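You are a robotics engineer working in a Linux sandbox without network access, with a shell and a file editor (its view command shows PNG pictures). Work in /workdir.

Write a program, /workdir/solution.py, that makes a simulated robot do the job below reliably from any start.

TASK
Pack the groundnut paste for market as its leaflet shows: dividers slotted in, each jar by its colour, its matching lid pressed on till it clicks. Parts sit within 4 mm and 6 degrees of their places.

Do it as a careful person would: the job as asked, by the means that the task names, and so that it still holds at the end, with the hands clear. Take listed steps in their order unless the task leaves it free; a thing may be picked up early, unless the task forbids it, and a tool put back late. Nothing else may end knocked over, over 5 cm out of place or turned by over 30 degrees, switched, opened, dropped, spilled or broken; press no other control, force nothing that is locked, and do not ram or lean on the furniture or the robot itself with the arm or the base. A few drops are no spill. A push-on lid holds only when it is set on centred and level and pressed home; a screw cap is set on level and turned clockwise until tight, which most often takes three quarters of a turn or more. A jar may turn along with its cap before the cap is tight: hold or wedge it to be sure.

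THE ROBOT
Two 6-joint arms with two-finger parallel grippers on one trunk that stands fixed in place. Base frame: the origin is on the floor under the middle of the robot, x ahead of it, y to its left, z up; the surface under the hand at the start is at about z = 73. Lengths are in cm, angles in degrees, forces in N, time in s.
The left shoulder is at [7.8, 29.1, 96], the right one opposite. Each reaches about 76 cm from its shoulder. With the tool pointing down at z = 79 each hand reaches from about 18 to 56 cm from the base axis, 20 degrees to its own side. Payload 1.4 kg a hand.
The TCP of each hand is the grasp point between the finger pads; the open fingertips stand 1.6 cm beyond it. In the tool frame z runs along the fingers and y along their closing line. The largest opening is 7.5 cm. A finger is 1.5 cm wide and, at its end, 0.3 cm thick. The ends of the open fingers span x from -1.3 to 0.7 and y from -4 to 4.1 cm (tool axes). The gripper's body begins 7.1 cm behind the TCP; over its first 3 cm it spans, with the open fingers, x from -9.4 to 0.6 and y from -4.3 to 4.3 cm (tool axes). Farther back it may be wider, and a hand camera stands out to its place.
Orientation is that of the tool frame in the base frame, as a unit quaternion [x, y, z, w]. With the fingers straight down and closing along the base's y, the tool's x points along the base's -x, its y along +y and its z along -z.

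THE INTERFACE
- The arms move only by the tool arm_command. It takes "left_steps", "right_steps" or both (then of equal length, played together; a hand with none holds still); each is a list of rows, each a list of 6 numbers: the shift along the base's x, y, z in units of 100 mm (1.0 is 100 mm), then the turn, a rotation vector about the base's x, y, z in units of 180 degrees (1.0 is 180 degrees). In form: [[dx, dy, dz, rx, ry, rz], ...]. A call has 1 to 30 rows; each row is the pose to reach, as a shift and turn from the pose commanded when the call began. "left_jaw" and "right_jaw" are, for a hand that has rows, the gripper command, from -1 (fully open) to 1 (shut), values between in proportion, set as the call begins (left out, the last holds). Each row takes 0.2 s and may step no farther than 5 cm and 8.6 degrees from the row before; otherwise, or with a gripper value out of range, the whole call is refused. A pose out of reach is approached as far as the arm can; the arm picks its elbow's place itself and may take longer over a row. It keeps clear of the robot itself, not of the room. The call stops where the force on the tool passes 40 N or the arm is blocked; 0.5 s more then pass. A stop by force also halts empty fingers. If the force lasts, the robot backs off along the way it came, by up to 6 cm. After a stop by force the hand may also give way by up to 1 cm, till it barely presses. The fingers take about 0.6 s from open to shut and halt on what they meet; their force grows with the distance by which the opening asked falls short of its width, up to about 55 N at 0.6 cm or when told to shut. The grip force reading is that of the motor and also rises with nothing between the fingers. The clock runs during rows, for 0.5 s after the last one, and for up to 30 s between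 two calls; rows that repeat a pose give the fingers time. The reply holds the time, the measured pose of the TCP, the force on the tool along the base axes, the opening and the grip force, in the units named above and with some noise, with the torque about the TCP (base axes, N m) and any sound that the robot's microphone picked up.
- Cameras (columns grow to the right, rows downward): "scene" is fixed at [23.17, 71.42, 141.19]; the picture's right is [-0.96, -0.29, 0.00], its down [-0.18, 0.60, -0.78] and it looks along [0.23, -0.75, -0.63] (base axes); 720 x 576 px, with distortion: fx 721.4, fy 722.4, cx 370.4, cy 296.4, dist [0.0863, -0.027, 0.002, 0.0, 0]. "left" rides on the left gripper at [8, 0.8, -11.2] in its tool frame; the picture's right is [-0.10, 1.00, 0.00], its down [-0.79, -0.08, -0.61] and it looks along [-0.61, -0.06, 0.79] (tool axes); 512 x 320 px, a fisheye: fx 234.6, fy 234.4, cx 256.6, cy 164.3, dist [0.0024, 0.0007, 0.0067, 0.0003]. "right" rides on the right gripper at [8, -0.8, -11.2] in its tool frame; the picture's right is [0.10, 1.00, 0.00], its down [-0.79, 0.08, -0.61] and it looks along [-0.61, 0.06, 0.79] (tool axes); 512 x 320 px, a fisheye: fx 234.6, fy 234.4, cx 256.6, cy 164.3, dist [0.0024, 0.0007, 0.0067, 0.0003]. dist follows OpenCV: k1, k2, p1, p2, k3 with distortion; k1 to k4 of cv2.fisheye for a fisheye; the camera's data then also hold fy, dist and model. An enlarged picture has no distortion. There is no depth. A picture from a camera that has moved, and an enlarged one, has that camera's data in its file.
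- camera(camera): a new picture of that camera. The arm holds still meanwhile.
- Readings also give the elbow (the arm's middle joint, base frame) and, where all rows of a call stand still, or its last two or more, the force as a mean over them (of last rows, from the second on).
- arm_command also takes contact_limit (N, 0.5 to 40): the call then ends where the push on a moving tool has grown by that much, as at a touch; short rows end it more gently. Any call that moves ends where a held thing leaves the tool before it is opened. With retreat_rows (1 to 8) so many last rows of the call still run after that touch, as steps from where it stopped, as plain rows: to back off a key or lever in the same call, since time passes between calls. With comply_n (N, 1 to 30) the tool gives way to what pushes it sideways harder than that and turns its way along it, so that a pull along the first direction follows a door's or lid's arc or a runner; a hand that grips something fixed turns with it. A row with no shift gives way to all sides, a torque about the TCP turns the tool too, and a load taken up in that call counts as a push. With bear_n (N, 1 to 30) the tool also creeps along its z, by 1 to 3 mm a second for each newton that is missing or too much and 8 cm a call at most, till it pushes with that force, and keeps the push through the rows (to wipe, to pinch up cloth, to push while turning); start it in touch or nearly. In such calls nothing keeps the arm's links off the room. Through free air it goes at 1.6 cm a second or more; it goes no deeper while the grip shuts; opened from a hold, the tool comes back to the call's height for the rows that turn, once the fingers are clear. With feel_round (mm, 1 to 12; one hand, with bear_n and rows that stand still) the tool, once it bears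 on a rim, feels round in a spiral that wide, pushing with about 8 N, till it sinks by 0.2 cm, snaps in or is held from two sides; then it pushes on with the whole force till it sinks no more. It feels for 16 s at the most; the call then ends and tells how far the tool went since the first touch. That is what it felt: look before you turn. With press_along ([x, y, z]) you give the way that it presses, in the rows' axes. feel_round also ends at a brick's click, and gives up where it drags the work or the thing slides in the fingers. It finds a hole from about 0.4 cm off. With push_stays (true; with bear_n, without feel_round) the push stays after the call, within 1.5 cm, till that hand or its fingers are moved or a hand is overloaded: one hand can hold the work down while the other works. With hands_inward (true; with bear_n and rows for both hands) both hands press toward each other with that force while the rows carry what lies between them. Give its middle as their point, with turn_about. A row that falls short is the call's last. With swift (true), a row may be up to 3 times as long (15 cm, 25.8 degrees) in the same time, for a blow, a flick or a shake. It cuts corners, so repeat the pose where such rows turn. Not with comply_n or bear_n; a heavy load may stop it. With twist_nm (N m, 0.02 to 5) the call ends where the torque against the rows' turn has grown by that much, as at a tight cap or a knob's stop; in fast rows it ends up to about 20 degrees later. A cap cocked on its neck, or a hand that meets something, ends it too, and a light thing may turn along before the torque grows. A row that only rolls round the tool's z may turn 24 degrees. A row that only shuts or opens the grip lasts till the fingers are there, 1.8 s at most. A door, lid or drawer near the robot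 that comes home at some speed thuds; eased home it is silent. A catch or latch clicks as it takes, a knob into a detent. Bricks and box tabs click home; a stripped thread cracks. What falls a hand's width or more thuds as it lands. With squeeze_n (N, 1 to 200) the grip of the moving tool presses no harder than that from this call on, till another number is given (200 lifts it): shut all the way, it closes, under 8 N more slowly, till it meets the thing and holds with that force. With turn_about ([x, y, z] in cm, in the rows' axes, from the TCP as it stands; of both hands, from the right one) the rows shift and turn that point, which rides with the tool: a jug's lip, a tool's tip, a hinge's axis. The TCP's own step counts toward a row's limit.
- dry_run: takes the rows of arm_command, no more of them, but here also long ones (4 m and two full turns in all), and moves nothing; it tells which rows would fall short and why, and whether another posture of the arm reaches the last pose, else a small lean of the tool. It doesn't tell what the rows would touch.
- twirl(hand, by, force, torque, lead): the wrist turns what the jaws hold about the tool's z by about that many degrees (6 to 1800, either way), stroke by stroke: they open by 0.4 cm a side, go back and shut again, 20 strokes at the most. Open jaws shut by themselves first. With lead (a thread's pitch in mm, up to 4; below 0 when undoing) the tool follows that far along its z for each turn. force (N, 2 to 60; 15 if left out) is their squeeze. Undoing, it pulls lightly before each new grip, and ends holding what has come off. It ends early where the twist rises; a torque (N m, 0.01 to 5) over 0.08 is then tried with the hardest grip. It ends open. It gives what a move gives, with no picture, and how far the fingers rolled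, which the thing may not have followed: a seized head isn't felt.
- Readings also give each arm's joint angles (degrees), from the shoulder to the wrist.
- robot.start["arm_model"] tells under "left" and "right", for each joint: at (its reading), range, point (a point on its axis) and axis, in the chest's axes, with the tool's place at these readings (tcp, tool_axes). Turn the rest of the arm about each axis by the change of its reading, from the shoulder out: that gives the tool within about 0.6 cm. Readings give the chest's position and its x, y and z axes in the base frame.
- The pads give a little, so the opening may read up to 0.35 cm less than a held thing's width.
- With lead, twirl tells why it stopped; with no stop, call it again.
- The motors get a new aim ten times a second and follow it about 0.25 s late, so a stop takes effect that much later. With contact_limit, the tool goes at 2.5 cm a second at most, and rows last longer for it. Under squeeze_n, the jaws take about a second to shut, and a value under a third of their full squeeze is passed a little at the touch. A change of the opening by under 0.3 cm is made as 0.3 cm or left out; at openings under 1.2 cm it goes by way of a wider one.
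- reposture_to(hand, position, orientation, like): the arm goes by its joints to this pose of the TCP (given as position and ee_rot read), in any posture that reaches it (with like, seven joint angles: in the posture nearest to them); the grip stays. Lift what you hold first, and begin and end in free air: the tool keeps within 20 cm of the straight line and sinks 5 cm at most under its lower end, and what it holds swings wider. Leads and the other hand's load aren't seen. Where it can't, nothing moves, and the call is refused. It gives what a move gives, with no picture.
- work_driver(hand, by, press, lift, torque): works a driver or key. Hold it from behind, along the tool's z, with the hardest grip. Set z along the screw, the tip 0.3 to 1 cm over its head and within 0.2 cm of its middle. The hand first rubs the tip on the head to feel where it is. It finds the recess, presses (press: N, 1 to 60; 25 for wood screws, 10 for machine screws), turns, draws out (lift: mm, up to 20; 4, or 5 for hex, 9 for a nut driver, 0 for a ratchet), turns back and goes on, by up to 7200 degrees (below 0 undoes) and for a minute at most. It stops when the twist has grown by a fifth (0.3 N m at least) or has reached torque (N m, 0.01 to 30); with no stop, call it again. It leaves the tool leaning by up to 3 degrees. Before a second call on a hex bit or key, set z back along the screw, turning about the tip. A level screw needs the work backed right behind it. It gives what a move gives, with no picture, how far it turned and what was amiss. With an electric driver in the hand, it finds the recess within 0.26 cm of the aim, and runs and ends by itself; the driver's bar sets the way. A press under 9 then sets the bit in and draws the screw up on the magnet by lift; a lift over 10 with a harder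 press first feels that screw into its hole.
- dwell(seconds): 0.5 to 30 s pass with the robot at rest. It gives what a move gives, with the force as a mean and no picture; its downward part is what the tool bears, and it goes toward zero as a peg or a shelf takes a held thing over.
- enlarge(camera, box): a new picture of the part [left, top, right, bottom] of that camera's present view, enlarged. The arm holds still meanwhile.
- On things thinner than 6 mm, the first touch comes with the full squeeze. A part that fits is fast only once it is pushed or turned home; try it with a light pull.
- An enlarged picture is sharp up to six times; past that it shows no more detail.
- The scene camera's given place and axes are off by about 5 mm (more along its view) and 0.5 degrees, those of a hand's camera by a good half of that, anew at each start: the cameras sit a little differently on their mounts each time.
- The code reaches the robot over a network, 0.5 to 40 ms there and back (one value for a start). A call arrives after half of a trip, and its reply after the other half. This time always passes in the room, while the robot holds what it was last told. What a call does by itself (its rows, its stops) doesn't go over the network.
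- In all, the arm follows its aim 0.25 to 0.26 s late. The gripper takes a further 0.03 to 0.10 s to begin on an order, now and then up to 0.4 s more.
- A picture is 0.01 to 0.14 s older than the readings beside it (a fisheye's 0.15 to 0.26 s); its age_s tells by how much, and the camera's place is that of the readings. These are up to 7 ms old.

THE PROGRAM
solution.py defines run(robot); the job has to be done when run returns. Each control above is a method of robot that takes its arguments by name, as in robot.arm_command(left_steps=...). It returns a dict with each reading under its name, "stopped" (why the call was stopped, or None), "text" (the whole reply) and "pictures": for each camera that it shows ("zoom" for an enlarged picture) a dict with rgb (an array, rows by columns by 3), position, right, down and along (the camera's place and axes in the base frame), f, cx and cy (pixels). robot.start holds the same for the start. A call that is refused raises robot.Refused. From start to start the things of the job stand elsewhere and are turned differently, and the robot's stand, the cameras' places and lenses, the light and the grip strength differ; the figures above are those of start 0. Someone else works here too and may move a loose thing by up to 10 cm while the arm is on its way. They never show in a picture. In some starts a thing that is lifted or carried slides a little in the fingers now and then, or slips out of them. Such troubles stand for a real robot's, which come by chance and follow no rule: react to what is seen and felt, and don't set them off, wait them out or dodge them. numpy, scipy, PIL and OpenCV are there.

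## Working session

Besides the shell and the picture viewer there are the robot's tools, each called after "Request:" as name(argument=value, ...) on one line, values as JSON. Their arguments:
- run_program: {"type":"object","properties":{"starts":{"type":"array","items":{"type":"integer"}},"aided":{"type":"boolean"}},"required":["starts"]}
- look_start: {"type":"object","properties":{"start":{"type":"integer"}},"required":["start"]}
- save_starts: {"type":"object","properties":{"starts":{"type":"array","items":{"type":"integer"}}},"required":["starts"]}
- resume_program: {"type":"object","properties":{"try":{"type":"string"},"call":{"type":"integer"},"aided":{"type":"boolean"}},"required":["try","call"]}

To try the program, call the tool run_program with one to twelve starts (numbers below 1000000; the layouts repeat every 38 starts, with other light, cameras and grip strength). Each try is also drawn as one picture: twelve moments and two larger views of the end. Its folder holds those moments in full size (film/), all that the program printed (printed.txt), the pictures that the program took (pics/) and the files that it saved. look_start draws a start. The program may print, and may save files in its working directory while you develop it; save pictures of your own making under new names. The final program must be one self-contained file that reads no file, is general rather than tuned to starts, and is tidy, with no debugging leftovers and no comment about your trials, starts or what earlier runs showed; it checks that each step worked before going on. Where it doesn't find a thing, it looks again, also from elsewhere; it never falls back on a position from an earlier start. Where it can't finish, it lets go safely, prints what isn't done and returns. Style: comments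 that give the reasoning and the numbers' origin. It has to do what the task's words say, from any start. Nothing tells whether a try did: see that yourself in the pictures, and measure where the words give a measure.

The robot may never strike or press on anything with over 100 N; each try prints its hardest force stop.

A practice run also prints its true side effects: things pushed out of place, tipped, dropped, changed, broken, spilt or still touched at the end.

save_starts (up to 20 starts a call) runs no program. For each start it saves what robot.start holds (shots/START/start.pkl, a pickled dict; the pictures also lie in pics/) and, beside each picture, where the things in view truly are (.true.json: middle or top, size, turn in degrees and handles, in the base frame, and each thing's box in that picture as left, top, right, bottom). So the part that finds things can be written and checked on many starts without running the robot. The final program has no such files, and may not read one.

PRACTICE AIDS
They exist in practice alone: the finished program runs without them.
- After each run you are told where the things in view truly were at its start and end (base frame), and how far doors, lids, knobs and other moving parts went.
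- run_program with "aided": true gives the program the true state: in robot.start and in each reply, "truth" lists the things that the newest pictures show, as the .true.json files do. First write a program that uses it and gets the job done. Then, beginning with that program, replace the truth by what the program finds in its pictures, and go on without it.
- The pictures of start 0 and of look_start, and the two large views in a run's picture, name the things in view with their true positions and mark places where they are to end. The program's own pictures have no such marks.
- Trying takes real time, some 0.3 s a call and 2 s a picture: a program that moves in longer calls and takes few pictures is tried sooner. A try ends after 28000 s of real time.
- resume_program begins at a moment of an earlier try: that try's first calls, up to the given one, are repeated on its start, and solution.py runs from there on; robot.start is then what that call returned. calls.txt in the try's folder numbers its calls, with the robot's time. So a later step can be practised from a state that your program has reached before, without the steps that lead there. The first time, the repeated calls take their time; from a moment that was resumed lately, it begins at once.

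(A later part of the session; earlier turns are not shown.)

```bash
cd /workdir/dev; cat src/30_vision.py src/35_search.py
```

```text
# ---------------------------------------------------------------------------
# Fitting solids to pictures
# ---------------------------------------------------------------------------

class View:
    """A picture with its camera's pose (x right, y down, z along)."""

    def __init__(self, picture):
        axes = np.array([picture["right"], picture["down"], picture["along"]], float).T
        self.T = pose(picture["position"], Rotation.from_matrix(axes).as_matrix())
        self.f = np.array([picture["f"], picture.get("fy", picture["f"])], float)
        self.centre = np.array([picture["cx"], picture["cy"]], float)
        self.dist, self.model = picture.get("dist"), picture.get("model")
        self.rgb = cv2.GaussianBlur(np.asarray(picture["rgb"], np.float32), (0, 0), 0.7)
        self.size = np.array(self.rgb.shape[1::-1])
        # Of a hand's camera: the arm's joint readings, and the bodies of the hand.
        self.joints, self.hand = None, []

    def project(self, points):
        """Pixels of points of the base frame; those behind the camera land far outside."""
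        Y = apply(inv(self.T), points)
        xy = Y[..., :2] / np.maximum(Y[..., 2:], 0.05)
        r2 = np.minimum((xy ** 2).sum(-1, keepdims=True), 400)
        if self.model == "fisheye":
            angle = np.arctan(np.sqrt(r2))
            xy = unit(xy) * angle * (1 + sum(k * angle ** (2 * i + 2) for i, k in enumerate(self.dist)))
        elif self.dist is not None:
            k1, k2, p1, p2, k3 = self.dist
            r2, x, y = np.minimum(r2, 1), xy[..., :1], xy[..., 1:]
            xy = xy * (1 + k1 * r2 + k2 * r2 ** 2 + k3 * r2 ** 3) + np.concatenate(
                [2 * p1 * x * y + p2 * (r2 + 2 * x * x), p1 * (r2 + 2 * y * y) + 2 * p2 * x * y], -1)
        return np.where(Y[..., 2:] > 0.5, xy * self.f + self.centre, -1e4)

    def carried(self, tool, bodies):
        """This view in the frame of the tool that took it, with the bodies that then stood round."""
        view = copy.copy(self)
        view.T, view.hand = inv(tool) @ self.T, [(inv(tool) @ T, solids) for T, solids in self.hand + bodies]
        return view

    def inside(self, pixels, margin=0):
        return ((pixels >= margin) & (pixels <= self.size - 1 - margin)).all(-1)


def sample(image, pixels):
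    """The image's values at an array of pixels (any shape, x and y last)."""
    flat_pixels = pixels.reshape(-1, 2).astype(np.float32)
    # cv2.remap takes maps of under 32767 rows and columns, so they are folded.
    padded = np.zeros((-(-len(flat_pixels) // 1024) * 1024, 2), np.float32)
    padded[:len(flat_pixels)] = flat_pixels
    values = cv2.remap(image, padded.reshape(-1, 1024, 2), None, cv2.INTER_LINEAR, borderMode=cv2.BORDER_REPLICATE)
    return values.reshape(len(padded), -1)[:len(flat_pixels)].reshape(pixels.shape[:-1] + image.shape[2:])


def features(rgb):
    """Log brightness and the two log colour ratios; the 8 calms the grain of dark pixels."""
    r, g, b = np.moveaxis(np.log(rgb + 8.0), -1, 0)
    return np.stack([(r + g) / 2, r - g, g - b], -1)


def cast(scene, eye, rays):
    """What each ray meets first in a scene of (pose, solids): distance, stuff, normal, index of the body."""
    far = np.full(len(rays), np.inf)
    stuff, normal, body = np.zeros(len(rays), int), np.tile(UP, (len(rays), 1)), np.full(len(rays), -1)
    for index, (T, solids) in enumerate(scene):
        local_eye, local_rays = apply(inv(T), eye), rays @ T[:3, :3]
        for solid in solids:
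            t, n = solid.hit(local_eye, local_rays)
            nearer = t < far
            if nearer.any():
                far[nearer], normal[nearer], body[nearer] = t[nearer], n[nearer] @ T[:3, :3].T, index
                stuff[nearer] = np.where(n[nearer, 2] > 0.9, STUFF_ID[solid.top], STUFF_ID[solid.stuff])
    return far, stuff, normal, body


class Outline:
    """The edges of some bodies that a view should show, and the change of colour across each."""

    def __init__(self, view, bodies, others):
        eye = view.T[:3, 3]
        points, tangents, outward = [], [], []
        for T, solids in bodies:
            local_eye = apply(inv(T), eye)
            for solid in solids:
                X, t, n1, n2, bevel = solid.edges(local_eye)
                sight = unit(X - local_eye)
                front1, front2 = (n1 * sight).sum(1) < 1e-3, (n2 * sight).sum(1) < 1e-3
                # A rounded edge shows where the line of sight grazes it or, seen
                # from the front, in the middle of its rounding.
                out = unit(np.cross(sight, t))
                out *= np.sign((out * (n1 + n2)).sum(1))[:, None]
                out = np.where((front1 & front2)[:, None], unit(n1 + n2), out)
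                X, corner = X + bevel * (out - n1 - n2), X + 0.02 * (n1 + n2)
                points.append(apply(T, X[front1 | front2]))
                tangents.append(t[front1 | front2] @ T[:3, :3].T)
                outward.append(apply(T, corner[front1 | front2]))
        X, t, corner = np.vstack(points), np.vstack(tangents), np.vstack(outward)
        scene = list(bodies) + list(others) + view.hand
        keep = np.flatnonzero(view.inside(view.project(X), 4))
        keep = keep[cast(scene, eye, unit(corner[keep] - eye))[0] > norm(corner[keep] - eye, axis=1) - 0.2]
        # Coinciding edges of touching solids count once.
        keep = keep[np.unique(np.round(np.c_[X[keep] / 0.12, abs(t[keep]) * 2]), axis=0, return_index=True)[1]]
        X, t = X[keep], t[keep]
        depth = norm(X - eye, axis=1)
        across = np.cross(unit(X - eye), t)
        slant = norm(across, axis=1)
        aside = unit(across) * np.maximum(0.09, 1.5 * depth / view.f[0])[:, None]
        (far_a, stuff_a, normal_a, body_a), (far_b, stuff_b, normal_b, body_b) = (
            cast(scene, eye, unit(X + s * aside - eye)) for s in (-1, 1))
        own = ((body_a >= 0) & (body_a < len(bodies))) | ((body_b >= 0) & (body_b < len(bodies)))
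        with np.errstate(invalid="ignore"):
            differs = (stuff_a != stuff_b) | ((normal_a * normal_b).sum(1) < 0.6) | (abs(far_a - far_b) > 1.5)
        keep = (own & differs & (np.minimum(far_a, far_b) > depth - 2.0) & (slant > 0.2)
                & (stuff_a != STUFF_ID["hidden"]) & (stuff_b != STUFF_ID["hidden"]))
        self.view, self.points, self.tangents, self.aside = view, X[keep], t[keep], aside[keep]
        self.step = CHROMA[stuff_b[keep]] - CHROMA[stuff_a[keep]]
        self.coloured = norm(self.step, axis=1) > 0.4
        # Bare wood is brighter than the table and the fingers; elsewhere the sign is unknown.
        light = [np.isin(s[keep], (STUFF_ID["pale"], STUFF_ID["wood"])) for s in (stuff_a, stuff_b)]
        pale_top = [(s[keep] == STUFF_ID["pale"]) & (n[keep, 2] > 0.8) for s, n in ((stuff_a, normal_a), (stuff_b, normal_b))]
        dark = [s[keep] == STUFF_ID["dark"] for s in (stuff_a, stuff_b)]
        self.sign = np.sign(pale_top[1] * 1.0 - pale_top[0] + (light[1] & dark[0]) - (light[0] & dark[1]))

    def linearise(self, motion, pivot):
        """Pixels, edge normals, edge lengths and the pixels' change with a further twist."""
        X = apply(motion, self.points)
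        pixels = self.view.project(X)
        along = self.view.project(X + self.tangents @ motion[:3, :3].T * 0.05) - pixels
        normals = unit(along[:, ::-1] * [-1, 1])
        normals *= np.sign(((self.view.project(X + self.aside) - pixels) * normals).sum(1))[:, None]
        change = np.stack([(self.view.project(apply(twist(e * 0.01, pivot), X)) - pixels) / 0.01 for e in np.eye(6)], -1)
        return pixels, normals, norm(along, axis=1) * EDGE_STEP / 0.05, change

    def match(self, jump):
        """How well a jump of features (..., edges, 3) suits each edge, from 0 to 1."""
        size = np.maximum((self.step ** 2).sum(1), 1e-6)
        by_colour = np.clip((jump[..., 1:] * self.step).sum(-1) / size / 0.5, 0, 1)
        contrast = np.where(self.sign == 0, norm(jump, axis=-1), jump[..., 0] * self.sign)
        return np.where(self.coloured, by_colour, np.clip(contrast / 0.3, 0, 1) * np.where(self.sign == 0, 0.4, 0.7))

    def peaks(self, pixels, normals, lengths, reach):
        """The four best steps of colour across each edge within reach: offsets (px) and weights."""
        offsets = np.arange(-reach - 3, reach + 4)
        along = normals[:, ::-1] * [-1, 1] * np.minimum(lengths, 14)[:, None]
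        grid = (pixels[:, None, None] + offsets[:, None, None] * normals[:, None, None]
                + np.linspace(-0.4, 0.4, 5)[:, None] * along[:, None, None])
        profile = sample(self.view.rgb, grid).mean(2)
        slope = norm(profile[:, 2:] - profile[:, :-2], axis=-1)[:, 1:-1]
        before, here, after = slope[:, :-2], slope[:, 1:-1], slope[:, 2:]
        tone = features(profile)
        weight = self.match((tone[:, 5:-1] - tone[:, 1:-5]).transpose(1, 0, 2)).T
        weight = weight * ((here >= before) & (here > after)) * self.view.inside(grid[:, 3:-3, 2], 2)
        exact = offsets[3:-3] + np.clip(0.5 * (after - before) / np.maximum(2 * here - before - after, 1e-6), -0.5, 0.5)
        best = np.argsort(-weight, 1)[:, :4]
        return np.take_along_axis(exact, best, 1), np.take_along_axis(weight, best, 1)


class Fit:
    """Finds the common motion of some bodies that lays their edges on those in the views.

    The motion is a twist about the pivot. `spread` (6 x k) holds its independent
    standard deviations as columns, so a fit can be tied to a plane or an axis.
    `others` are bodies that stay put and only hide things or lie behind them.
    """

    def __init__(self, views, bodies, others, pivot, spread, seed=0):
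        self.views, self.bodies, self.others, self.pivot, self.spread = views, bodies, others, pivot, spread
        self.z = np.zeros(spread.shape[1])      # the motion, in units of the spread's columns
        self.cov = np.eye(len(self.z))
        self.score, self.count = 0.0, 0         # the share and the number of the edge pieces that were found
        self._search(np.random.default_rng(seed))
        for reach in (7, 4):
            self._refine(reach)

    @property
    def motion(self):
        return twist(self.spread @ self.z, self.pivot)

    def _outlines(self):
        moved = [(self.motion @ T, solids) for T, solids in self.bodies]
        return [o for o in (Outline(view, moved, self.others) for view in self.views) if len(o.points)]

    def _linearise(self, outline):
        pixels, normals, lengths, change = outline.linearise(np.eye(4), self.pivot + (self.spread @ self.z)[3:])
        return pixels, normals, lengths, change @ self.spread

    def _search(self, rng):
        """Cross-entropy search: draw motions, keep the best, and look at ever finer detail."""
        root = np.eye(len(self.z)) * 1.3
        tones = {id(view): features(view.rgb) for view in self.views}
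        for stage in range(9):
            if stage % 3 == 0:
                start = self.z
                found = [(o, *self._linearise(o)) for o in self._outlines()]
            if not found:
                return
            draws = self.z + rng.standard_normal((400, len(self.z))) @ root.T
            draws[0] = self.z
            total, edges = np.zeros(len(draws)), 0
            for outline, pixels, normals, _, change in found:
                scatter = np.median(norm(np.einsum("ni,nij->nj", normals, change) @ root, axis=1))
                width = float(np.clip(scatter * 0.35, 1.5, 7))
                tone = cv2.GaussianBlur(tones[id(outline.view)], (0, 0), width * 0.6)
                at = pixels + (change @ (draws - start).T).transpose(2, 0, 1)
                jump = sample(tone, at + width * normals) - sample(tone, at - width * normals)
                total += (outline.match(jump) * outline.view.inside(at)).sum(1)
                edges += len(pixels)
            total = total / edges - 0.002 * (draws ** 2).sum(1)
            best = draws[np.argsort(-total)[:30]]
            self.z = best[:12].mean(0)
            root = np.linalg.cholesky(0.8 * np.atleast_2d(np.cov(best.T)) + 0.2 * root @ root.T)

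    def _refine(self, reach):
        """Least squares on the nearest suitable steps of colour, with a window that narrows."""
        rows, offsets, weights, ideal = [], [], [], []
        for outline in self._outlines():
            pixels, normals, lengths, change = self._linearise(outline)
            offset, weight = outline.peaks(pixels, normals, lengths, reach)
            rows.append(np.einsum("ni,nij->nj", normals, change))
            offsets.append(offset)
            weights.append(weight)
            ideal.append(np.where(outline.coloured, 1.0, np.where(outline.sign == 0, 0.4, 0.7)))
        if not rows:
            self.score, self.count = 0.0, 0
            return
        J, offset, weight, ideal = np.vstack(rows), np.vstack(offsets), np.vstack(weights), np.concatenate(ideal)
        step = np.zeros(len(self.z))
        for window in np.geomspace(reach / 2, 0.9, 8):
            miss = offset - (J @ step)[:, None]
            share = weight * np.exp(-0.5 * (miss / window) ** 2)
            trust = share.max(1) * share.sum(1) / (share.sum(1) + 0.05) / max(window, 1.2) ** 2
            target = (share * offset).sum(1) / np.maximum(share.sum(1), 1e-9)
            info = J.T @ (J * trust[:, None]) + np.eye(len(self.z))
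            step = np.linalg.solve(info, J.T @ (trust * target) - self.z)
        self.z, self.cov = self.z + step, inv(info)
        found = (weight * (abs(offset - (J @ step)[:, None]) < 1.6)).max(1)
        self.score, self.count = found.sum() / (ideal.sum() + 2), int((found > 0.2).sum())


def spread(turns, shifts):
    """Independent deviations about and along the base's axes, as columns; zeros are left out."""
    columns = np.diag(np.r_[np.broadcast_to(turns, 3), np.broadcast_to(shifts, 3)].astype(float))
    return columns[:, columns.any(0)]


def best_fit(views, bodies, others, pivot, spreads, enough):
    """Fits within ever wider spreads until the score is enough. Gives the best fit and its spread's index.

    Too narrow a spread may lay the edges on neighbouring ones, which shows as a
    middling score or as a motion of many standard deviations.
    """
    ranked = []
    for index, columns in enumerate(spreads):
        fit = Fit(views, bodies, others, pivot, columns, index)
        ranked.append((fit.score - 0.004 * max(0, fit.z @ fit.z - 9) - 0.02 * index, fit, index))
        if ranked[-1][0] > enough:
            break
    return max(ranked, key=lambda entry: entry[0])[1:]


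# ---------------------------------------------------------------------------
# Searching the whole bench for likely places, which a fit then has to confirm
# ---------------------------------------------------------------------------

GRID = 0.4
# All of the table that an arm can reach, and a little more.
GROUND = np.dstack(np.meshgrid(np.arange(10, 90, GRID), np.arange(-52, 52, GRID), [TABLE], indexing="ij"))


def strip(first, last, y):
    return [(x, y) for x in np.arange(first, last + 0.01, GRID)]


def rings(*radii):
    return [radius * toward(a)[:2] for radius in radii for a in range(0, 360, 15)]


def signs(thing, *load):
    """What a thing looks like from above: (look, height, spots, the share of them that must look so)."""
    kind, colour = thing.kind, thing.colour
    if kind in ("lid", "capped"):
        return [(colour, thing.height, rings(0.8, 1.6, 2.3), 1.0), ("not " + colour, thing.height, rings(3.3), 0.7)]
    if kind == "jar":
        # Rays to the plane of the label's lower edge cross the label on the near side only.
        return [("grey", JAR_H, rings(0.7, 1.3, 1.8), 1.0), ("not grey", JAR_H, rings(2.7), 1.0),
                (colour, LABEL[0] + 0.3, rings(1.7, 2.4), 0.3)]
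    if kind == "inverted":
        return [("pale", JAR_H, rings(0.7, 1.4, 2.1), 1.0), ("not pale", JAR_H, rings(3.4), 0.7),
                ("not grey", JAR_H, rings(0.7, 1.4), 1.0), (colour, JAR_H - LABEL[1] + 0.3, rings(1.7, 2.4), 0.3)]
    if kind == "fallen":
        # Its lettered label, between the paste at both ends, seems to lie a little over its axis.
        top, across = thing.T[2, 3] - TABLE + JAR_R + 1, np.linspace(-1.6, 1.6, 5)
        return [(colour, top, [spot for y in across for spot in strip(-1.2, 1.2, y)], 0.8),
                ("not " + colour, top, [(x, y / 2) for x in (-2.8, 2.8) for y in across], 0.9)]
    if kind == "crate":
        x, y, tops = CRATE_X - 0.5, CRATE_Y - WALL / 2, {}
        for jar in (member for member in load if member.kind in ("jar", "capped")):
            look = ("grey" if jar.kind == "jar" else jar.colour, FLOOR + jar.height)
            tops.setdefault(look, []).extend(np.add(rings(0.7, 1.6), jar.seat[:2, 3]))
        # Jars hide part of the walls and spread their colours round them, but show by their own tops.
        if tops:
            return [(*look, spots, 0.9) for look, spots in tops.items()] + [
                (colour, RIM - 0.5, strip(-x, x, side * y), 0.7) for colour, side in (("near red", 1), ("near yellow", -1))]
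        return [("near red", RIM, strip(-x, x, y), 1.0), ("near yellow", RIM, strip(-x, x, -y), 1.0),
                ("not near red", RIM, strip(-x - 4, -x - 2, y) + strip(x + 2, x + 4, y) + strip(-x, x, y - 3), 1.0),
                ("not near yellow", RIM, strip(-x, x, 3 - y) + strip(-x, x, -y - 5), 1.0)]
    if kind == "leaflet":
        edge = [(0, y) for y in np.arange(-LEAFLET_Y, LEAFLET_Y, GRID)]
        beyond = [(0.6, s * (LEAFLET_Y + y)) for s in (-1, 1) for y in (0.8, 1.2, 1.6)]
        return [("paper", 0.3, np.add(edge, (0.6, 0)), 1.0), ("not paper", 0, np.add(edge, (-0.6, 0)), 1.0),
                ("not paper", 0.3, beyond, 1.0)]
    # A rack shows by the top edges of the dividers in it.
    top, edges, beside = RACK_FLOOR + BOARD_H, [], []
    for divider in load:
        half, y = LENGTH[divider.kind] / 2 - 0.3, (inv(thing.T) @ divider.T)[1, 3]
        edges.append(("near pale", top, strip(-half, half, y), 1.0))
        beside += strip(-half, half, y + 1.4) + strip(-half, half, y - 1.4)
        edges.append(("not pale", top, [(s * (half + x), y) for s in (-1, 1) for x in (1.5, 3.0)], 0.7))
    return edges + [("not pale", top, beside, 0.45)]


class Overview:
    """Lays a view onto level planes and slides the signs of a thing over them."""

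    def __init__(self, view):
        self.view = view
        # Colours are judged against the table's, which takes out the light and the camera's cast.
        tone, pixels = features(view.rgb), view.project(GROUND[30:140:3, 40:220:3])
        ground = sample(tone, pixels[view.inside(pixels)])
        ground = ground[ground[:, 1] > 0.1]
        light, red, yellow = np.moveaxis(tone - (np.median(ground, 0) if len(ground) else 0), -1, 0)

        def over(value, low, high):
            return np.clip((value - low) / (high - low), 0, 1).astype(np.float32)

        # The limits lie halfway between the colours measured on the table and on each stuff.
        grey = over(-red, 0.07, 0.17) * over(-yellow, 0.03, 0.15)
        # In the robot's shadow a board is still a thin line that is lighter than what lies beside it.
        lighter = np.maximum(light, cv2.morphologyEx(light, cv2.MORPH_TOPHAT, np.ones((9, 9))) * 1.2)
        self.looks = {"red": over(red, 0.2, 0.4) * over(-yellow, -0.4, -0.2), "yellow": over(yellow, 0.35, 0.6),
                      "grey": grey, "paper": grey * over(light, 0.3, 0.6),
                      "pale": over(lighter, 0.3, 0.55) * over(yellow, -0.15, -0.05) * over(-yellow, -0.7, -0.5)}

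    def layer(self, look, height):
        pixels = self.view.project(GROUND + height * UP)
        words = look.split()
        layer = sample(self.looks[words[-1]], pixels) * self.view.inside(pixels)
        if "near" in words:
            layer = cv2.dilate(layer, np.ones((3, 3)))
        return 1 - layer if "not" in words else layer

    def propose(self, family):
        """The likeliest poses of the first of these things, best first, as (likeness, pose)."""
        kind = family[0].kind
        groups = [(self.layer(look, height), np.array(spots), share) for look, height, spots, share in signs(*family)]
        yaws = {"leaflet": range(-8, 9), "fallen": range(0, 180, 10)}.get(kind, (0,) if kind in ROUND else range(-180, 180, 4))
        best, best_yaw = np.zeros(GROUND.shape[:2], np.float32), np.zeros(GROUND.shape[:2])
        for yaw in yaws:
            likeness = 1.0
            for layer, spots, share in groups:
                cells = np.rint(spots @ turn(2, yaw)[:2, :2].T / GRID).astype(int)
                reach = abs(cells).max()
                kernel = np.zeros((2 * reach + 1,) * 2, np.float32)
                np.add.at(kernel, tuple((cells + reach).T), 1 / len(cells))
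                likeness = likeness * np.minimum(cv2.filter2D(layer, -1, kernel, borderType=cv2.BORDER_CONSTANT) / share, 1)
            best_yaw[likeness > best] = yaw
            best = np.maximum(best, likeness)
        found = []
        while len(found) < 6 and best.max() > 0.25:
            spot = GROUND.reshape(-1, 3)[best.argmax()]
            away = norm(GROUND - spot, axis=-1)
            # The middle of a flat peak.
            peak = GROUND[(away < 1.5) & (best > 0.95 * best.max())].mean(0)
            found.append((best.max(), flat(*peak[:2], family[0].T[2, 3], best_yaw.flat[best.argmax()])))
            best[away < 3.5] = 0
        return found
```

```bash
cd /workdir/dev; cat src/40_arm.py src/50_world.py
```

```text
# ---------------------------------------------------------------------------
# An arm. Its joints are: swing, shoulder, elbow, wrist pitch, wrist side, roll.
# The lengths and ranges are those of robot.start["arm_model"].
# ---------------------------------------------------------------------------

UPPER_ARM, FOREARM, WRIST, STRAIGHT = 26.4, 25.22, 7.4, 13.76
TOOL_FROM_WRIST = np.array([4.4, 0.0, 16.63])
DOWN = np.diag([-1.0, 1.0, -1.0])
# The ranges less some room for the dither; the elbow stays well short of straight.
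LOWEST = np.array([-120.0, -60.0, 29.0, -85.0, -80.0, -115.0])
HIGHEST = np.array([120.0, 110.0, 165.0, 85.0, 80.0, 115.0])
# Friction holds each joint until its command is about this far off. The signs
# make the joints' swings cancel at the tool, so that dithered rows stay short.
DEAD_BAND = np.array([0.55, 2.2, -1.6, -1.3, -1.1, 0.8])
# The joints are springs; these rates (N m per degree) make the read force match the one asked for.
STIFFNESS = np.radians([80.0, 80.0, 80.0, 10.0, 10.0, 10.0])
FULL_OPENING = 7.5
# The part of a hand's picture that shows the fingers, what they hold and what lies round it.
AT_THE_FINGERS = [106, 0, 406, 260]


def shoulder(side):
    return np.array([6.0, 30.0 * side, 96.0])


def forward(side, q):
    a, b, c = np.cumsum(q[1:4])
    out = 2.0 + UPPER_ARM * sin(a) + FOREARM * sin(b - STRAIGHT) + WRIST * sin(c)
    up = UPPER_ARM * cos(a) + FOREARM * cos(b - STRAIGHT) + WRIST * cos(c)
    R = turn(2, q[0]) @ turn(1, c - 180) @ turn(0, q[4]) @ turn(2, q[5]) @ DOWN
    return pose(shoulder(side) + out * toward(q[0]) + up * UP + R @ TOOL_FROM_WRIST, R)


def inverse(side, T, elbow=STRAIGHT):
    """The joints for a tool pose. Where the elbow would have to be straighter than given, the tool falls short."""
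    wrist = T[:3, 3] - T[:3, :3] @ TOOL_FROM_WRIST - shoulder(side)
    swing = bearing(wrist)
    M = turn(2, -swing) @ T[:3, :3] @ DOWN
    pitch = 180 + bearing((M[2, 2], M[0, 2]))
    out, up = norm(wrist[:2]) - 2.0 - WRIST * sin(pitch), wrist[2] - WRIST * cos(pitch)
    bend = np.degrees(np.arccos(np.clip(
        (out ** 2 + up ** 2 - UPPER_ARM ** 2 - FOREARM ** 2) / (2 * UPPER_ARM * FOREARM), -1, cos(elbow - STRAIGHT))))
    a = bearing((up, out)) - bearing((UPPER_ARM + FOREARM * cos(bend), FOREARM * sin(bend)))
    b = bend + STRAIGHT
    return np.array([swing, a, b, pitch - a - b, -np.degrees(np.arcsin(M[1, 2])), bearing((M[1, 1], M[1, 0]))])


def limbs(side, T):
    """Points along an arm whose tool is at T: from the shoulder by elbow and wrist to the tool, and back to the camera."""
    swing, lift = inverse(side, T)[:2]
    chain = [shoulder(side), shoulder(side) + UPPER_ARM * (sin(lift) * toward(swing) + cos(lift) * UP),
             *apply(T, [-TOOL_FROM_WRIST, (0, 0, 0), (8, 0, -11.2)])]
    return np.vstack([np.linspace(a, b, 6) for a, b in zip(chain, chain[1:])])


def attitude(heading, tilt):
    """Tool axes with a level closing line, the fingers leaning from straight down toward the heading."""
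    return turn(2, heading) @ turn(1, -tilt) @ DOWN


class Trouble(Exception):
    """A step did not go as planned; the text says what was seen or felt."""


class Stopped(Trouble):
    """The robot has ended a move early."""


class Lost(Trouble):
    def __init__(self, thing, text=None):
        super().__init__(text or f"the {thing} is not where it was")
        self.thing = thing


class Arm:
    """Takes and gives true poses: `offsets` holds how far the joints lie from their readings."""

    def __init__(self, robot, name):
        self.robot, self.name, self.side = robot, name, 1 if name == "left" else -1
        self.offsets = np.zeros(6)
        self.snaps = 0
        self.take(robot.start)
        # Where the joints would come to rest without friction; all rows count from here.
        self.rest, self.unsure = self.joints, 20.0
        self.given_mount = self.mount = inv(self.tool) @ View(robot.start["pictures"][name]).T
        # What it holds, that thing's pose in the tool's frame, and the hold that was planned for it.
        self.held, self.grip, self.hold = None, None, None
        self.views = []     # the latest pictures of a held divider, in the tool's frame

    def take(self, reply):
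        R = Rotation.from_quat(reply[self.name + "_ee_rot"]).as_matrix()
        self.joints = inverse(self.side, pose(reply[self.name + "_position"], R))
        self.opening = reply[self.name + "_opening"]
        self.snaps += any("heard" in line and ("snap" in line or "click" in line) for line in reply["text"].splitlines())
        self.reply = reply

    @property
    def tool(self):
        return forward(self.side, self.joints + self.offsets)

    @property
    def aim(self):
        return forward(self.side, self.rest + self.offsets)

    def solve(self, T):
        """The joint readings that come nearest to a pose."""
        return np.clip(inverse(self.side, T, LOWEST[2] + self.offsets[2]) - self.offsets, LOWEST, HIGHEST)

    def slack(self, T):
        """Degrees left to the nearest joint limit; below zero out of reach."""
        q = inverse(self.side, T) - self.offsets
        return min((q - LOWEST).min(), (HIGHEST - q).min())

    def look(self, wide=False):
        """A picture of the hand's camera, whole or enlarged, with the best known pose of that camera."""
        # The picture is older than its readings, so the elbow must have stopped ringing.
        for _ in range(4):
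            before = self.tool
            self.play([self.rest])
            if gap(before, self.tool)[0] < 0.05:
                break
        if wide:
            view = View(self.robot.camera(camera=self.name)["pictures"][self.name])
        else:
            view = View(self.robot.enlarge(camera=self.name, box=AT_THE_FINGERS)["pictures"]["zoom"])
        self.joints = view.joints = inverse(self.side, view.T @ inv(self.given_mount))
        self.place(view)
        return view

    def place(self, view):
        """Brings a view and the held thing in line with what is now known of the arm's errors."""
        tool = forward(self.side, view.joints + self.offsets)
        view.T, view.hand = tool @ self.mount, hand_mask(tool, self.opening)
        if self.held:
            self.held.T = self.tool @ self.grip

    def find_mount(self, views):
        """The camera sits up to 1 cm off its given mount; its pictures of the open fingers tell how."""
        for view in views:
            view.T, view.hand = self.given_mount, [(np.eye(4), PALM_MASK)]
        fingers = [(pose((0, s * self.opening / 2, 0)), FINGERS[s]) for s in (-1, 1)]
        columns = np.kron(np.eye(2), self.given_mount[:3, :3]) @ spread(0.3, [0.3, 0.3, 0.5])
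        fit, _ = best_fit(views, fingers, [], self.given_mount[:3, 3], [columns, 1.5 * columns, 2 * columns], 0.52)
        note("fingers", fit)
        if fit.score < 0.35:
            raise Trouble(f"the {self.name} camera does not show its fingers")
        self.mount = inv(fit.motion) @ self.given_mount

    def play(self, path, opening=None, **options):
        """Runs rows through these joint readings, in as many calls as it takes."""
        if opening is not None:
            options[self.name + "_jaw"] = float(1 - 2 * opening / FULL_OPENING)
        # A row may step 5 cm and 8.6 degrees at most; longer steps are split.
        chain, path = [self.rest] + list(path), []
        for a, b in zip(chain, chain[1:]):
            shift, angle = gap(forward(self.side, a), forward(self.side, b))
            path += list(np.linspace(a, b, int(max(shift / 4.5, angle / 7.8)) + 2)[1:])
        for first in range(0, len(path), 30):
            part, base = path[first:first + 30], forward(self.side, self.rest)
            options[self.name + "_steps"] = [
                [*((T[:3, 3] - base[:3, 3]) / 10).tolist(), *(rotvec(T[:3, :3] @ base[:3, :3].T) / 180).tolist()]
                for T in (forward(self.side, q) for q in part)]
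            try:
                self.take(self.robot.arm_command(**options))
            except self.robot.Refused as refusal:
                raise Trouble(f"a move was refused: {refusal}") from refusal
            if self.reply[self.name + "_joint angles"][3] < STRAIGHT + 3:
                self.unlock()
                raise Trouble(f"the {self.name} elbow locked straight")
            # A row that would meet the robot's own body ends the call too, which does no harm near its goal.
            if self.reply["stopped"] or "out of reach" in self.reply["text"]:
                self.rest, self.unsure = self.joints, 20.0
                if self.reply["stopped"] or gap(self.tool, forward(self.side, path[-1] + self.offsets))[0] > 1:
                    raise Stopped(f"the {self.name} arm was stopped: {self.reply['stopped'] or 'out of reach'}")
                return
            self.rest = part[-1]

    def unlock(self):
        """Rows can't bend an elbow back that has passed through straight; a move by the joints can."""
        T = forward(self.side, inverse(self.side, raised(forward(self.side, self.joints), 6), LOWEST[2] + 10))
        like = list(self.reply[self.name + "_joint angles"])
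        like[3] = LOWEST[2] + 10
        with contextlib.suppress(self.robot.Refused):
            self.take(self.robot.reposture_to(
                hand=self.name, position=T[:3, 3].tolist(), orientation=Rotation.from_matrix(T[:3, :3]).as_quat().tolist(),
                like=like))
        self.rest, self.unsure = self.joints, 20.0

    def rows(self, poses, pace):
        """Joint readings along a chain of poses, `pace` cm or 2.5 times as many degrees apart."""
        chain = [self.aim] + list(poses)
        spans = [max(d, a / 2.5) for d, a in map(gap, chain, chain[1:])]
        marks = np.r_[0, np.cumsum(spans) + 1e-6 * np.arange(1, len(chain))]
        path = []
        for mark in np.linspace(0, marks[-1], int(np.ceil(marks[-1] / pace)) + 1)[1:]:
            i = min(np.searchsorted(marks, mark), len(spans))
            T = between(chain[i - 1], chain[i], (mark - marks[i - 1]) / (marks[i] - marks[i - 1]))
            path.append(self.solve(T))
        return path

    def glide(self, poses, pace=2.5, **options):
        """A plain move, which friction leaves up to 1 cm off."""
        path = self.rows(poses, pace)
        self.play(path + path[-1:], **options)
        self.unsure += 0.7

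    def ease(self, goal, pace=0.4, fade=18, free=True, **options):
        """A move that ends within about 1.5 mm sideways and 3 mm in height.

        The commands swing across each joint's dead band, which cancels the friction
        while the joints themselves swing far less, and the swing fades out at the end.
        In free air the arm's resting place then also shows how much it sags.
        """
        shift, angle = gap(self.aim, goal)
        path = self.rows([goal], max(pace, shift / 26, angle / 65))
        moving, fading = [(q, 1.0) for q in path], [(path[-1], size) for size in np.linspace(1.0, 0.3, fade)]
        try:
            for part in [moving + fading] if len(path) + fade < 30 else [moving, fading]:
                self.play([q + DEAD_BAND * size * (-1) ** (i // 2) for i, (q, size) in enumerate(part)] + path[-1:], **options)
        except Stopped:
            if self.reply["stopped"]:
                raise
            # Right beside its own body the robot shuns the swing and short rows, while a long one leads away.
            return self.play(path[-1:] * 3, **options)
        if free:
            # A running mean, as the scatter of one move is as large as the sag.
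            gain = self.unsure / (self.unsure + 1)
            self.rest, self.unsure = self.rest + gain * (self.joints - self.rest), gain + 0.05

    def bear(self, steps, point, swing=1.0):
        """Dithered rows through (tool pose, downward force in N) at a point of the tool's frame.

        Merely aiming lower would make the soft arm slide outward on what it meets.
        Here each joint's spring is wound by just its share of a vertical force.
        """
        path = []
        for T, force in steps:
            q = self.solve(T)
            z = [apply(forward(self.side, q + self.offsets + 0.01 * e), point)[2] / 100 for e in np.eye(7, 6)]
            path.append(q + np.subtract(z[6], z[:6]) / np.radians(0.01) * force / STIFFNESS)
        self.play([q + DEAD_BAND * swing * (-1) ** (i // 2) for i, q in enumerate(path)] + path[-1:])

    def jaws(self, opening, rows=3, **options):
        self.play([self.rest] * rows, opening, **options)


# ---------------------------------------------------------------------------
# The map of the bench, and the arms' errors
# ---------------------------------------------------------------------------

# The leaflet's steps: what goes in, and its seats in the crate's frame.
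STEPS = [("long", None, [flat(0, 0, FLOOR)]), ("short", None, [flat(x, 0, FLOOR, 90) for x in (-CROSS_X, CROSS_X)])] + [
    (kind, colour, [flat(x, y, z) for x in (-CELL_X, 0, CELL_X)])
    for kind, z in (("jar", FLOOR), ("lid", FLOOR + LID_SEAT)) for colour, y in (("red", CELL_Y), ("yellow", -CELL_Y))]


class Thing:
    def __init__(self, kind, T, colour=None, carrier=None):
        self.colour = colour
        self.become(kind, T)
        self.carrier = carrier      # the rack or the crate that it stands in
        self.seat = None            # the place in the crate's frame that it has been packed into
        self.missing = False        # whether it has to be sought again
        self.fixes = 0              # how often its place has been corrected

    def become(self, kind, T):
        self.kind, self.T, self.solids, self.hull = kind, T, SHAPES[kind](self.colour), HULLS[kind]
        self.height = max(solid.corners[:, 2].max() for solid in self.hull)

    def __str__(self):
        names = {"long": "long divider", "short": "short divider", "capped": "jar with its lid",
                 "fallen": "jar on its side", "inverted": "jar on its head"}
        return f"{self.colour or ''} {names.get(self.kind, self.kind)}".strip()


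def upright(T):
    """The nearest pose that stands on the table."""
    return flat(*T[:2, 3], TABLE, yaw_of(T))


class Bench:
    """Knows where things are, and learns the arms' errors from every sight of the crate.

    A Kalman filter holds the joint offsets of both arms and the crate's x, y and yaw.
    """

    def __init__(self, robot):
        self.robot = robot
        self.arms = [Arm(robot, "left"), Arm(robot, "right")]
        self.state = np.zeros(15)
        self.cov = np.diag(np.square([1.0, 1.5, 1.5, 3.0, 2.0, 3.5] * 2 + [0.0] * 3))
        for i, arm in enumerate(self.arms):
            arm.offsets = self.state[6 * i:6 * i + 6]
        self.crate, self.things = None, []
        self.home = None                # where the crate stood at first
        self.zone = np.zeros((0, 2))    # where the job's things stood at first
        self.failures = []              # the tool poses of grasps that went wrong
        self.blanks = []                # the places at which a thing was looked for in vain

    def all(self, kind, colour=None):
        return [thing for thing in self.things if thing.kind == kind and colour in (None, thing.colour)]

    def loose(self, kind, colour=None):
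        return [thing for thing in self.all(kind, colour) if thing.seat is None]

    def packed(self):
        return [thing for thing in self.things if thing.seat is not None and thing.carrier]

    def open_seats(self, kind, seats):
        taken = [thing.seat for thing in self.packed() if thing.kind == kind]
        taken += [thing.seat @ pose(LID_SEAT * UP) for thing in self.all("capped") if kind == "lid"]
        return [seat for seat in seats if all(gap(seat, other)[0] > 1 for other in taken)]

    def failed(self, tool, points):
        """How often a try has gone wrong with these points of the hand within 5 cm of where they would be now."""
        return sum(norm(apply(other, points) - apply(tool, points), axis=1).max() < 5 for other in self.failures)

    def family(self, thing):
        """A thing and all that stands in it."""
        return [thing] + [other for other in self.things if other.carrier is thing]

    def bodies(self, *but):
        return [(thing.T, thing.solids) for thing in self.things if thing not in but] + [(np.eye(4), [SLAB_MASK])]

    def move(self, thing, T):
        motion = T @ inv(thing.T)
        for member in self.family(thing):
            member.T = motion @ member.T

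    @contextlib.contextmanager
    def imagine(self, thing, T):
        """Has a thing stand elsewhere on the map for a while."""
        before = thing.T
        self.move(thing, T)
        try:
            yield
        finally:
            self.move(thing, before)

    @contextlib.contextmanager
    def only(self, things):
        """Has the map hold just these things for a while."""
        before, self.things = self.things, things
        try:
            yield
        finally:
            self.things = before

    def put_crate(self, T):
        self.move(self.crate, T)
        self.state[12:] = T[0, 3], T[1, 3], yaw_of(T)

    def loosen_crate(self, shift, angle):
        """The crate may have moved by so much."""
        self.cov[12:, 12:] += np.diag(np.square([shift, shift, angle]))

    def sight_crate(self, view, arm, hiding=()):
        """Fits the crate, updates the filter and the view, and leaves the crate as this view shows it."""
        arm.place(view)
        self.move(self.crate, flat(*self.state[12:14], TABLE, self.state[14]))
        pivot, first, q = self.crate.T[:3, 3] + RIM * UP, 6 * self.arms.index(arm), view.joints + arm.offsets
        # The twist by which each number of the state would move the crate in the view.
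        H = np.zeros((6, 15))
        H[[3, 4, 2], [12, 13, 14]] = 1
        for j, e in enumerate(np.eye(6)):
            M = forward(arm.side, q + 0.01 * e) @ inv(forward(arm.side, q))
            H[:, first + j] = -np.r_[rotvec(M[:3, :3]), apply(M, pivot) - pivot] / 0.01
        # Three cases: the joints' usual play, which no offset explains; more play; a crate that has moved.
        covs, roots = [], []
        for play, shift, angle in ((0.15, 0.05, 0.1), (0.45, 0.2, 0.5), (0.2, 2.0, 6.0)):
            covs.append(self.cov + np.diag(np.square([0.0] * 12 + [shift, shift, angle])))
            roots.append(np.linalg.cholesky(H @ covs[-1] @ H.T + np.diag(np.square([2.5 * play] * 3 + [play] * 3))))
        # Jars hide most of the walls from a low camera, but not the dividers, which sit to within 1 mm.
        frame = [self.crate] + [thing for thing in self.packed() if thing.kind not in ROUND]
        others = self.bodies(*frame) + list(hiding)
        fit, case = best_fit([view], [(thing.T, thing.solids) for thing in frame], others, pivot, roots, 0.62)
        note(f"crate{case}", fit)
        # Shifted by a whole cell the crate still scores up to 0.6, so a big change needs a clear fit.
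        # A flat view of a full crate shows few edges, which can only confirm that it has stayed.
        if fit.score < (0.43, 0.52, 0.62)[case] or fit.count < (12 if case == 0 and fit.score > 0.5 else 25):
            raise Lost(self.crate)
        seen = inv(view.T) @ fit.motion @ self.crate.T
        gain = covs[case] @ H.T @ inv(roots[case]).T
        self.state += gain @ fit.z
        self.cov = covs[case] - gain @ (np.eye(6) - fit.cov) @ gain.T
        # The offsets change a little with posture and load.
        self.cov[first:first + 6, first:first + 6] += np.eye(6) * 0.05 ** 2
        arm.place(view)
        self.move(self.crate, view.T @ seen)

    def sight(self, views, thing, shift, lean=0.4, lift=0.15):
        """Finds a standing thing again that is known to within about `shift`."""
        family, yaw = self.family(thing), 0 if thing.kind in ROUND else 3
        spreads = [spread([lean, lean, yaw * size], [size, size, lift + size / 5]) for size in (shift, 2 * shift + 0.2)]
        fit, wide = best_fit(views, [(member.T, member.solids) for member in family], self.bodies(*family),
                          thing.T[:3, 3] + UP, spreads, 0.62)
        note(str(thing), fit)
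        # A jar's brown edges hardly show on the table, and in the crate half of them lie in the dark.
        least = 0.2 if thing.seat is not None else 0.3 if thing.kind in ("jar", *UPSET) else 0.45
        # A wide search may settle on a neighbour, so it has to do better, and must not end at a twin's place.
        found = fit.motion @ thing.T
        nearest = min([thing] + self.all(thing.kind, thing.colour), key=lambda twin: gap(twin.T, found)[0])
        if fit.score < least + 0.12 * wide * (shift > 0.5) or fit.count < 12 or nearest is not thing:
            raise Lost(thing)
        self.move(thing, found)

    def sight_held(self, view, arm):
        """Follows how the held thing sits in the fingers. Gives how well this view shows it there."""
        if arm.held.kind not in LENGTH:
            return fit_grip(arm, [view.carried(arm.tool, self.bodies(arm.held))], [SNUG, (0.5, 5)])
        # A divider is seen edge on, and edges behind it can pass for its ends. So only small
        # changes are sought, and they have to show before three backgrounds.
        arm.views = arm.views[-2:] + [view.carried(arm.tool, [])]
        fit_grip(arm, arm.views, [SNUG])
        return grip_fit(arm, arm.views[-1:], *SNUG).score


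# How far a thing usually slides and turns in the fingers from one look to the next.
SNUG = (0.08, 1.0)


def grip_fit(arm, views, slide, pitch):
    """Fits the held thing to views in the tool's frame.

    It can slide along the pads and turn about the pinch; the pads keep it from leaning toward either of them.
    """
    thing, across, up = arm.held, np.array([0.0, 1.0, 0.0]), arm.grip[:3, 2]
    # A divider may be lighter or darker than what lies behind it, so its colour is left open.
    solids, swing = (divider_shape(LENGTH[thing.kind], "table"), 0.2) if thing.kind in LENGTH else (thing.solids, 0)
    axes = np.kron(np.eye(2), np.c_[np.cross(across, up), across, up])
    return Fit(views, [(arm.grip, solids)], [], np.array(PINCH), axes @ spread([0, pitch, swing], [slide, 0.06, slide]))


def fit_grip(arm, views, plays):
    """Takes over the narrowest of these fits, unless a wider one is clearly better. Gives its score."""
    fits = [grip_fit(arm, views, *play) for play in plays]
    fit = max(fits, key=lambda fit: fit.score - 0.04 * fits.index(fit))
    note("held " + str(arm.held), fit, fits)
    arm.grip = fit.motion @ arm.grip
    arm.held.T = arm.tool @ arm.grip
    return fit.score
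```

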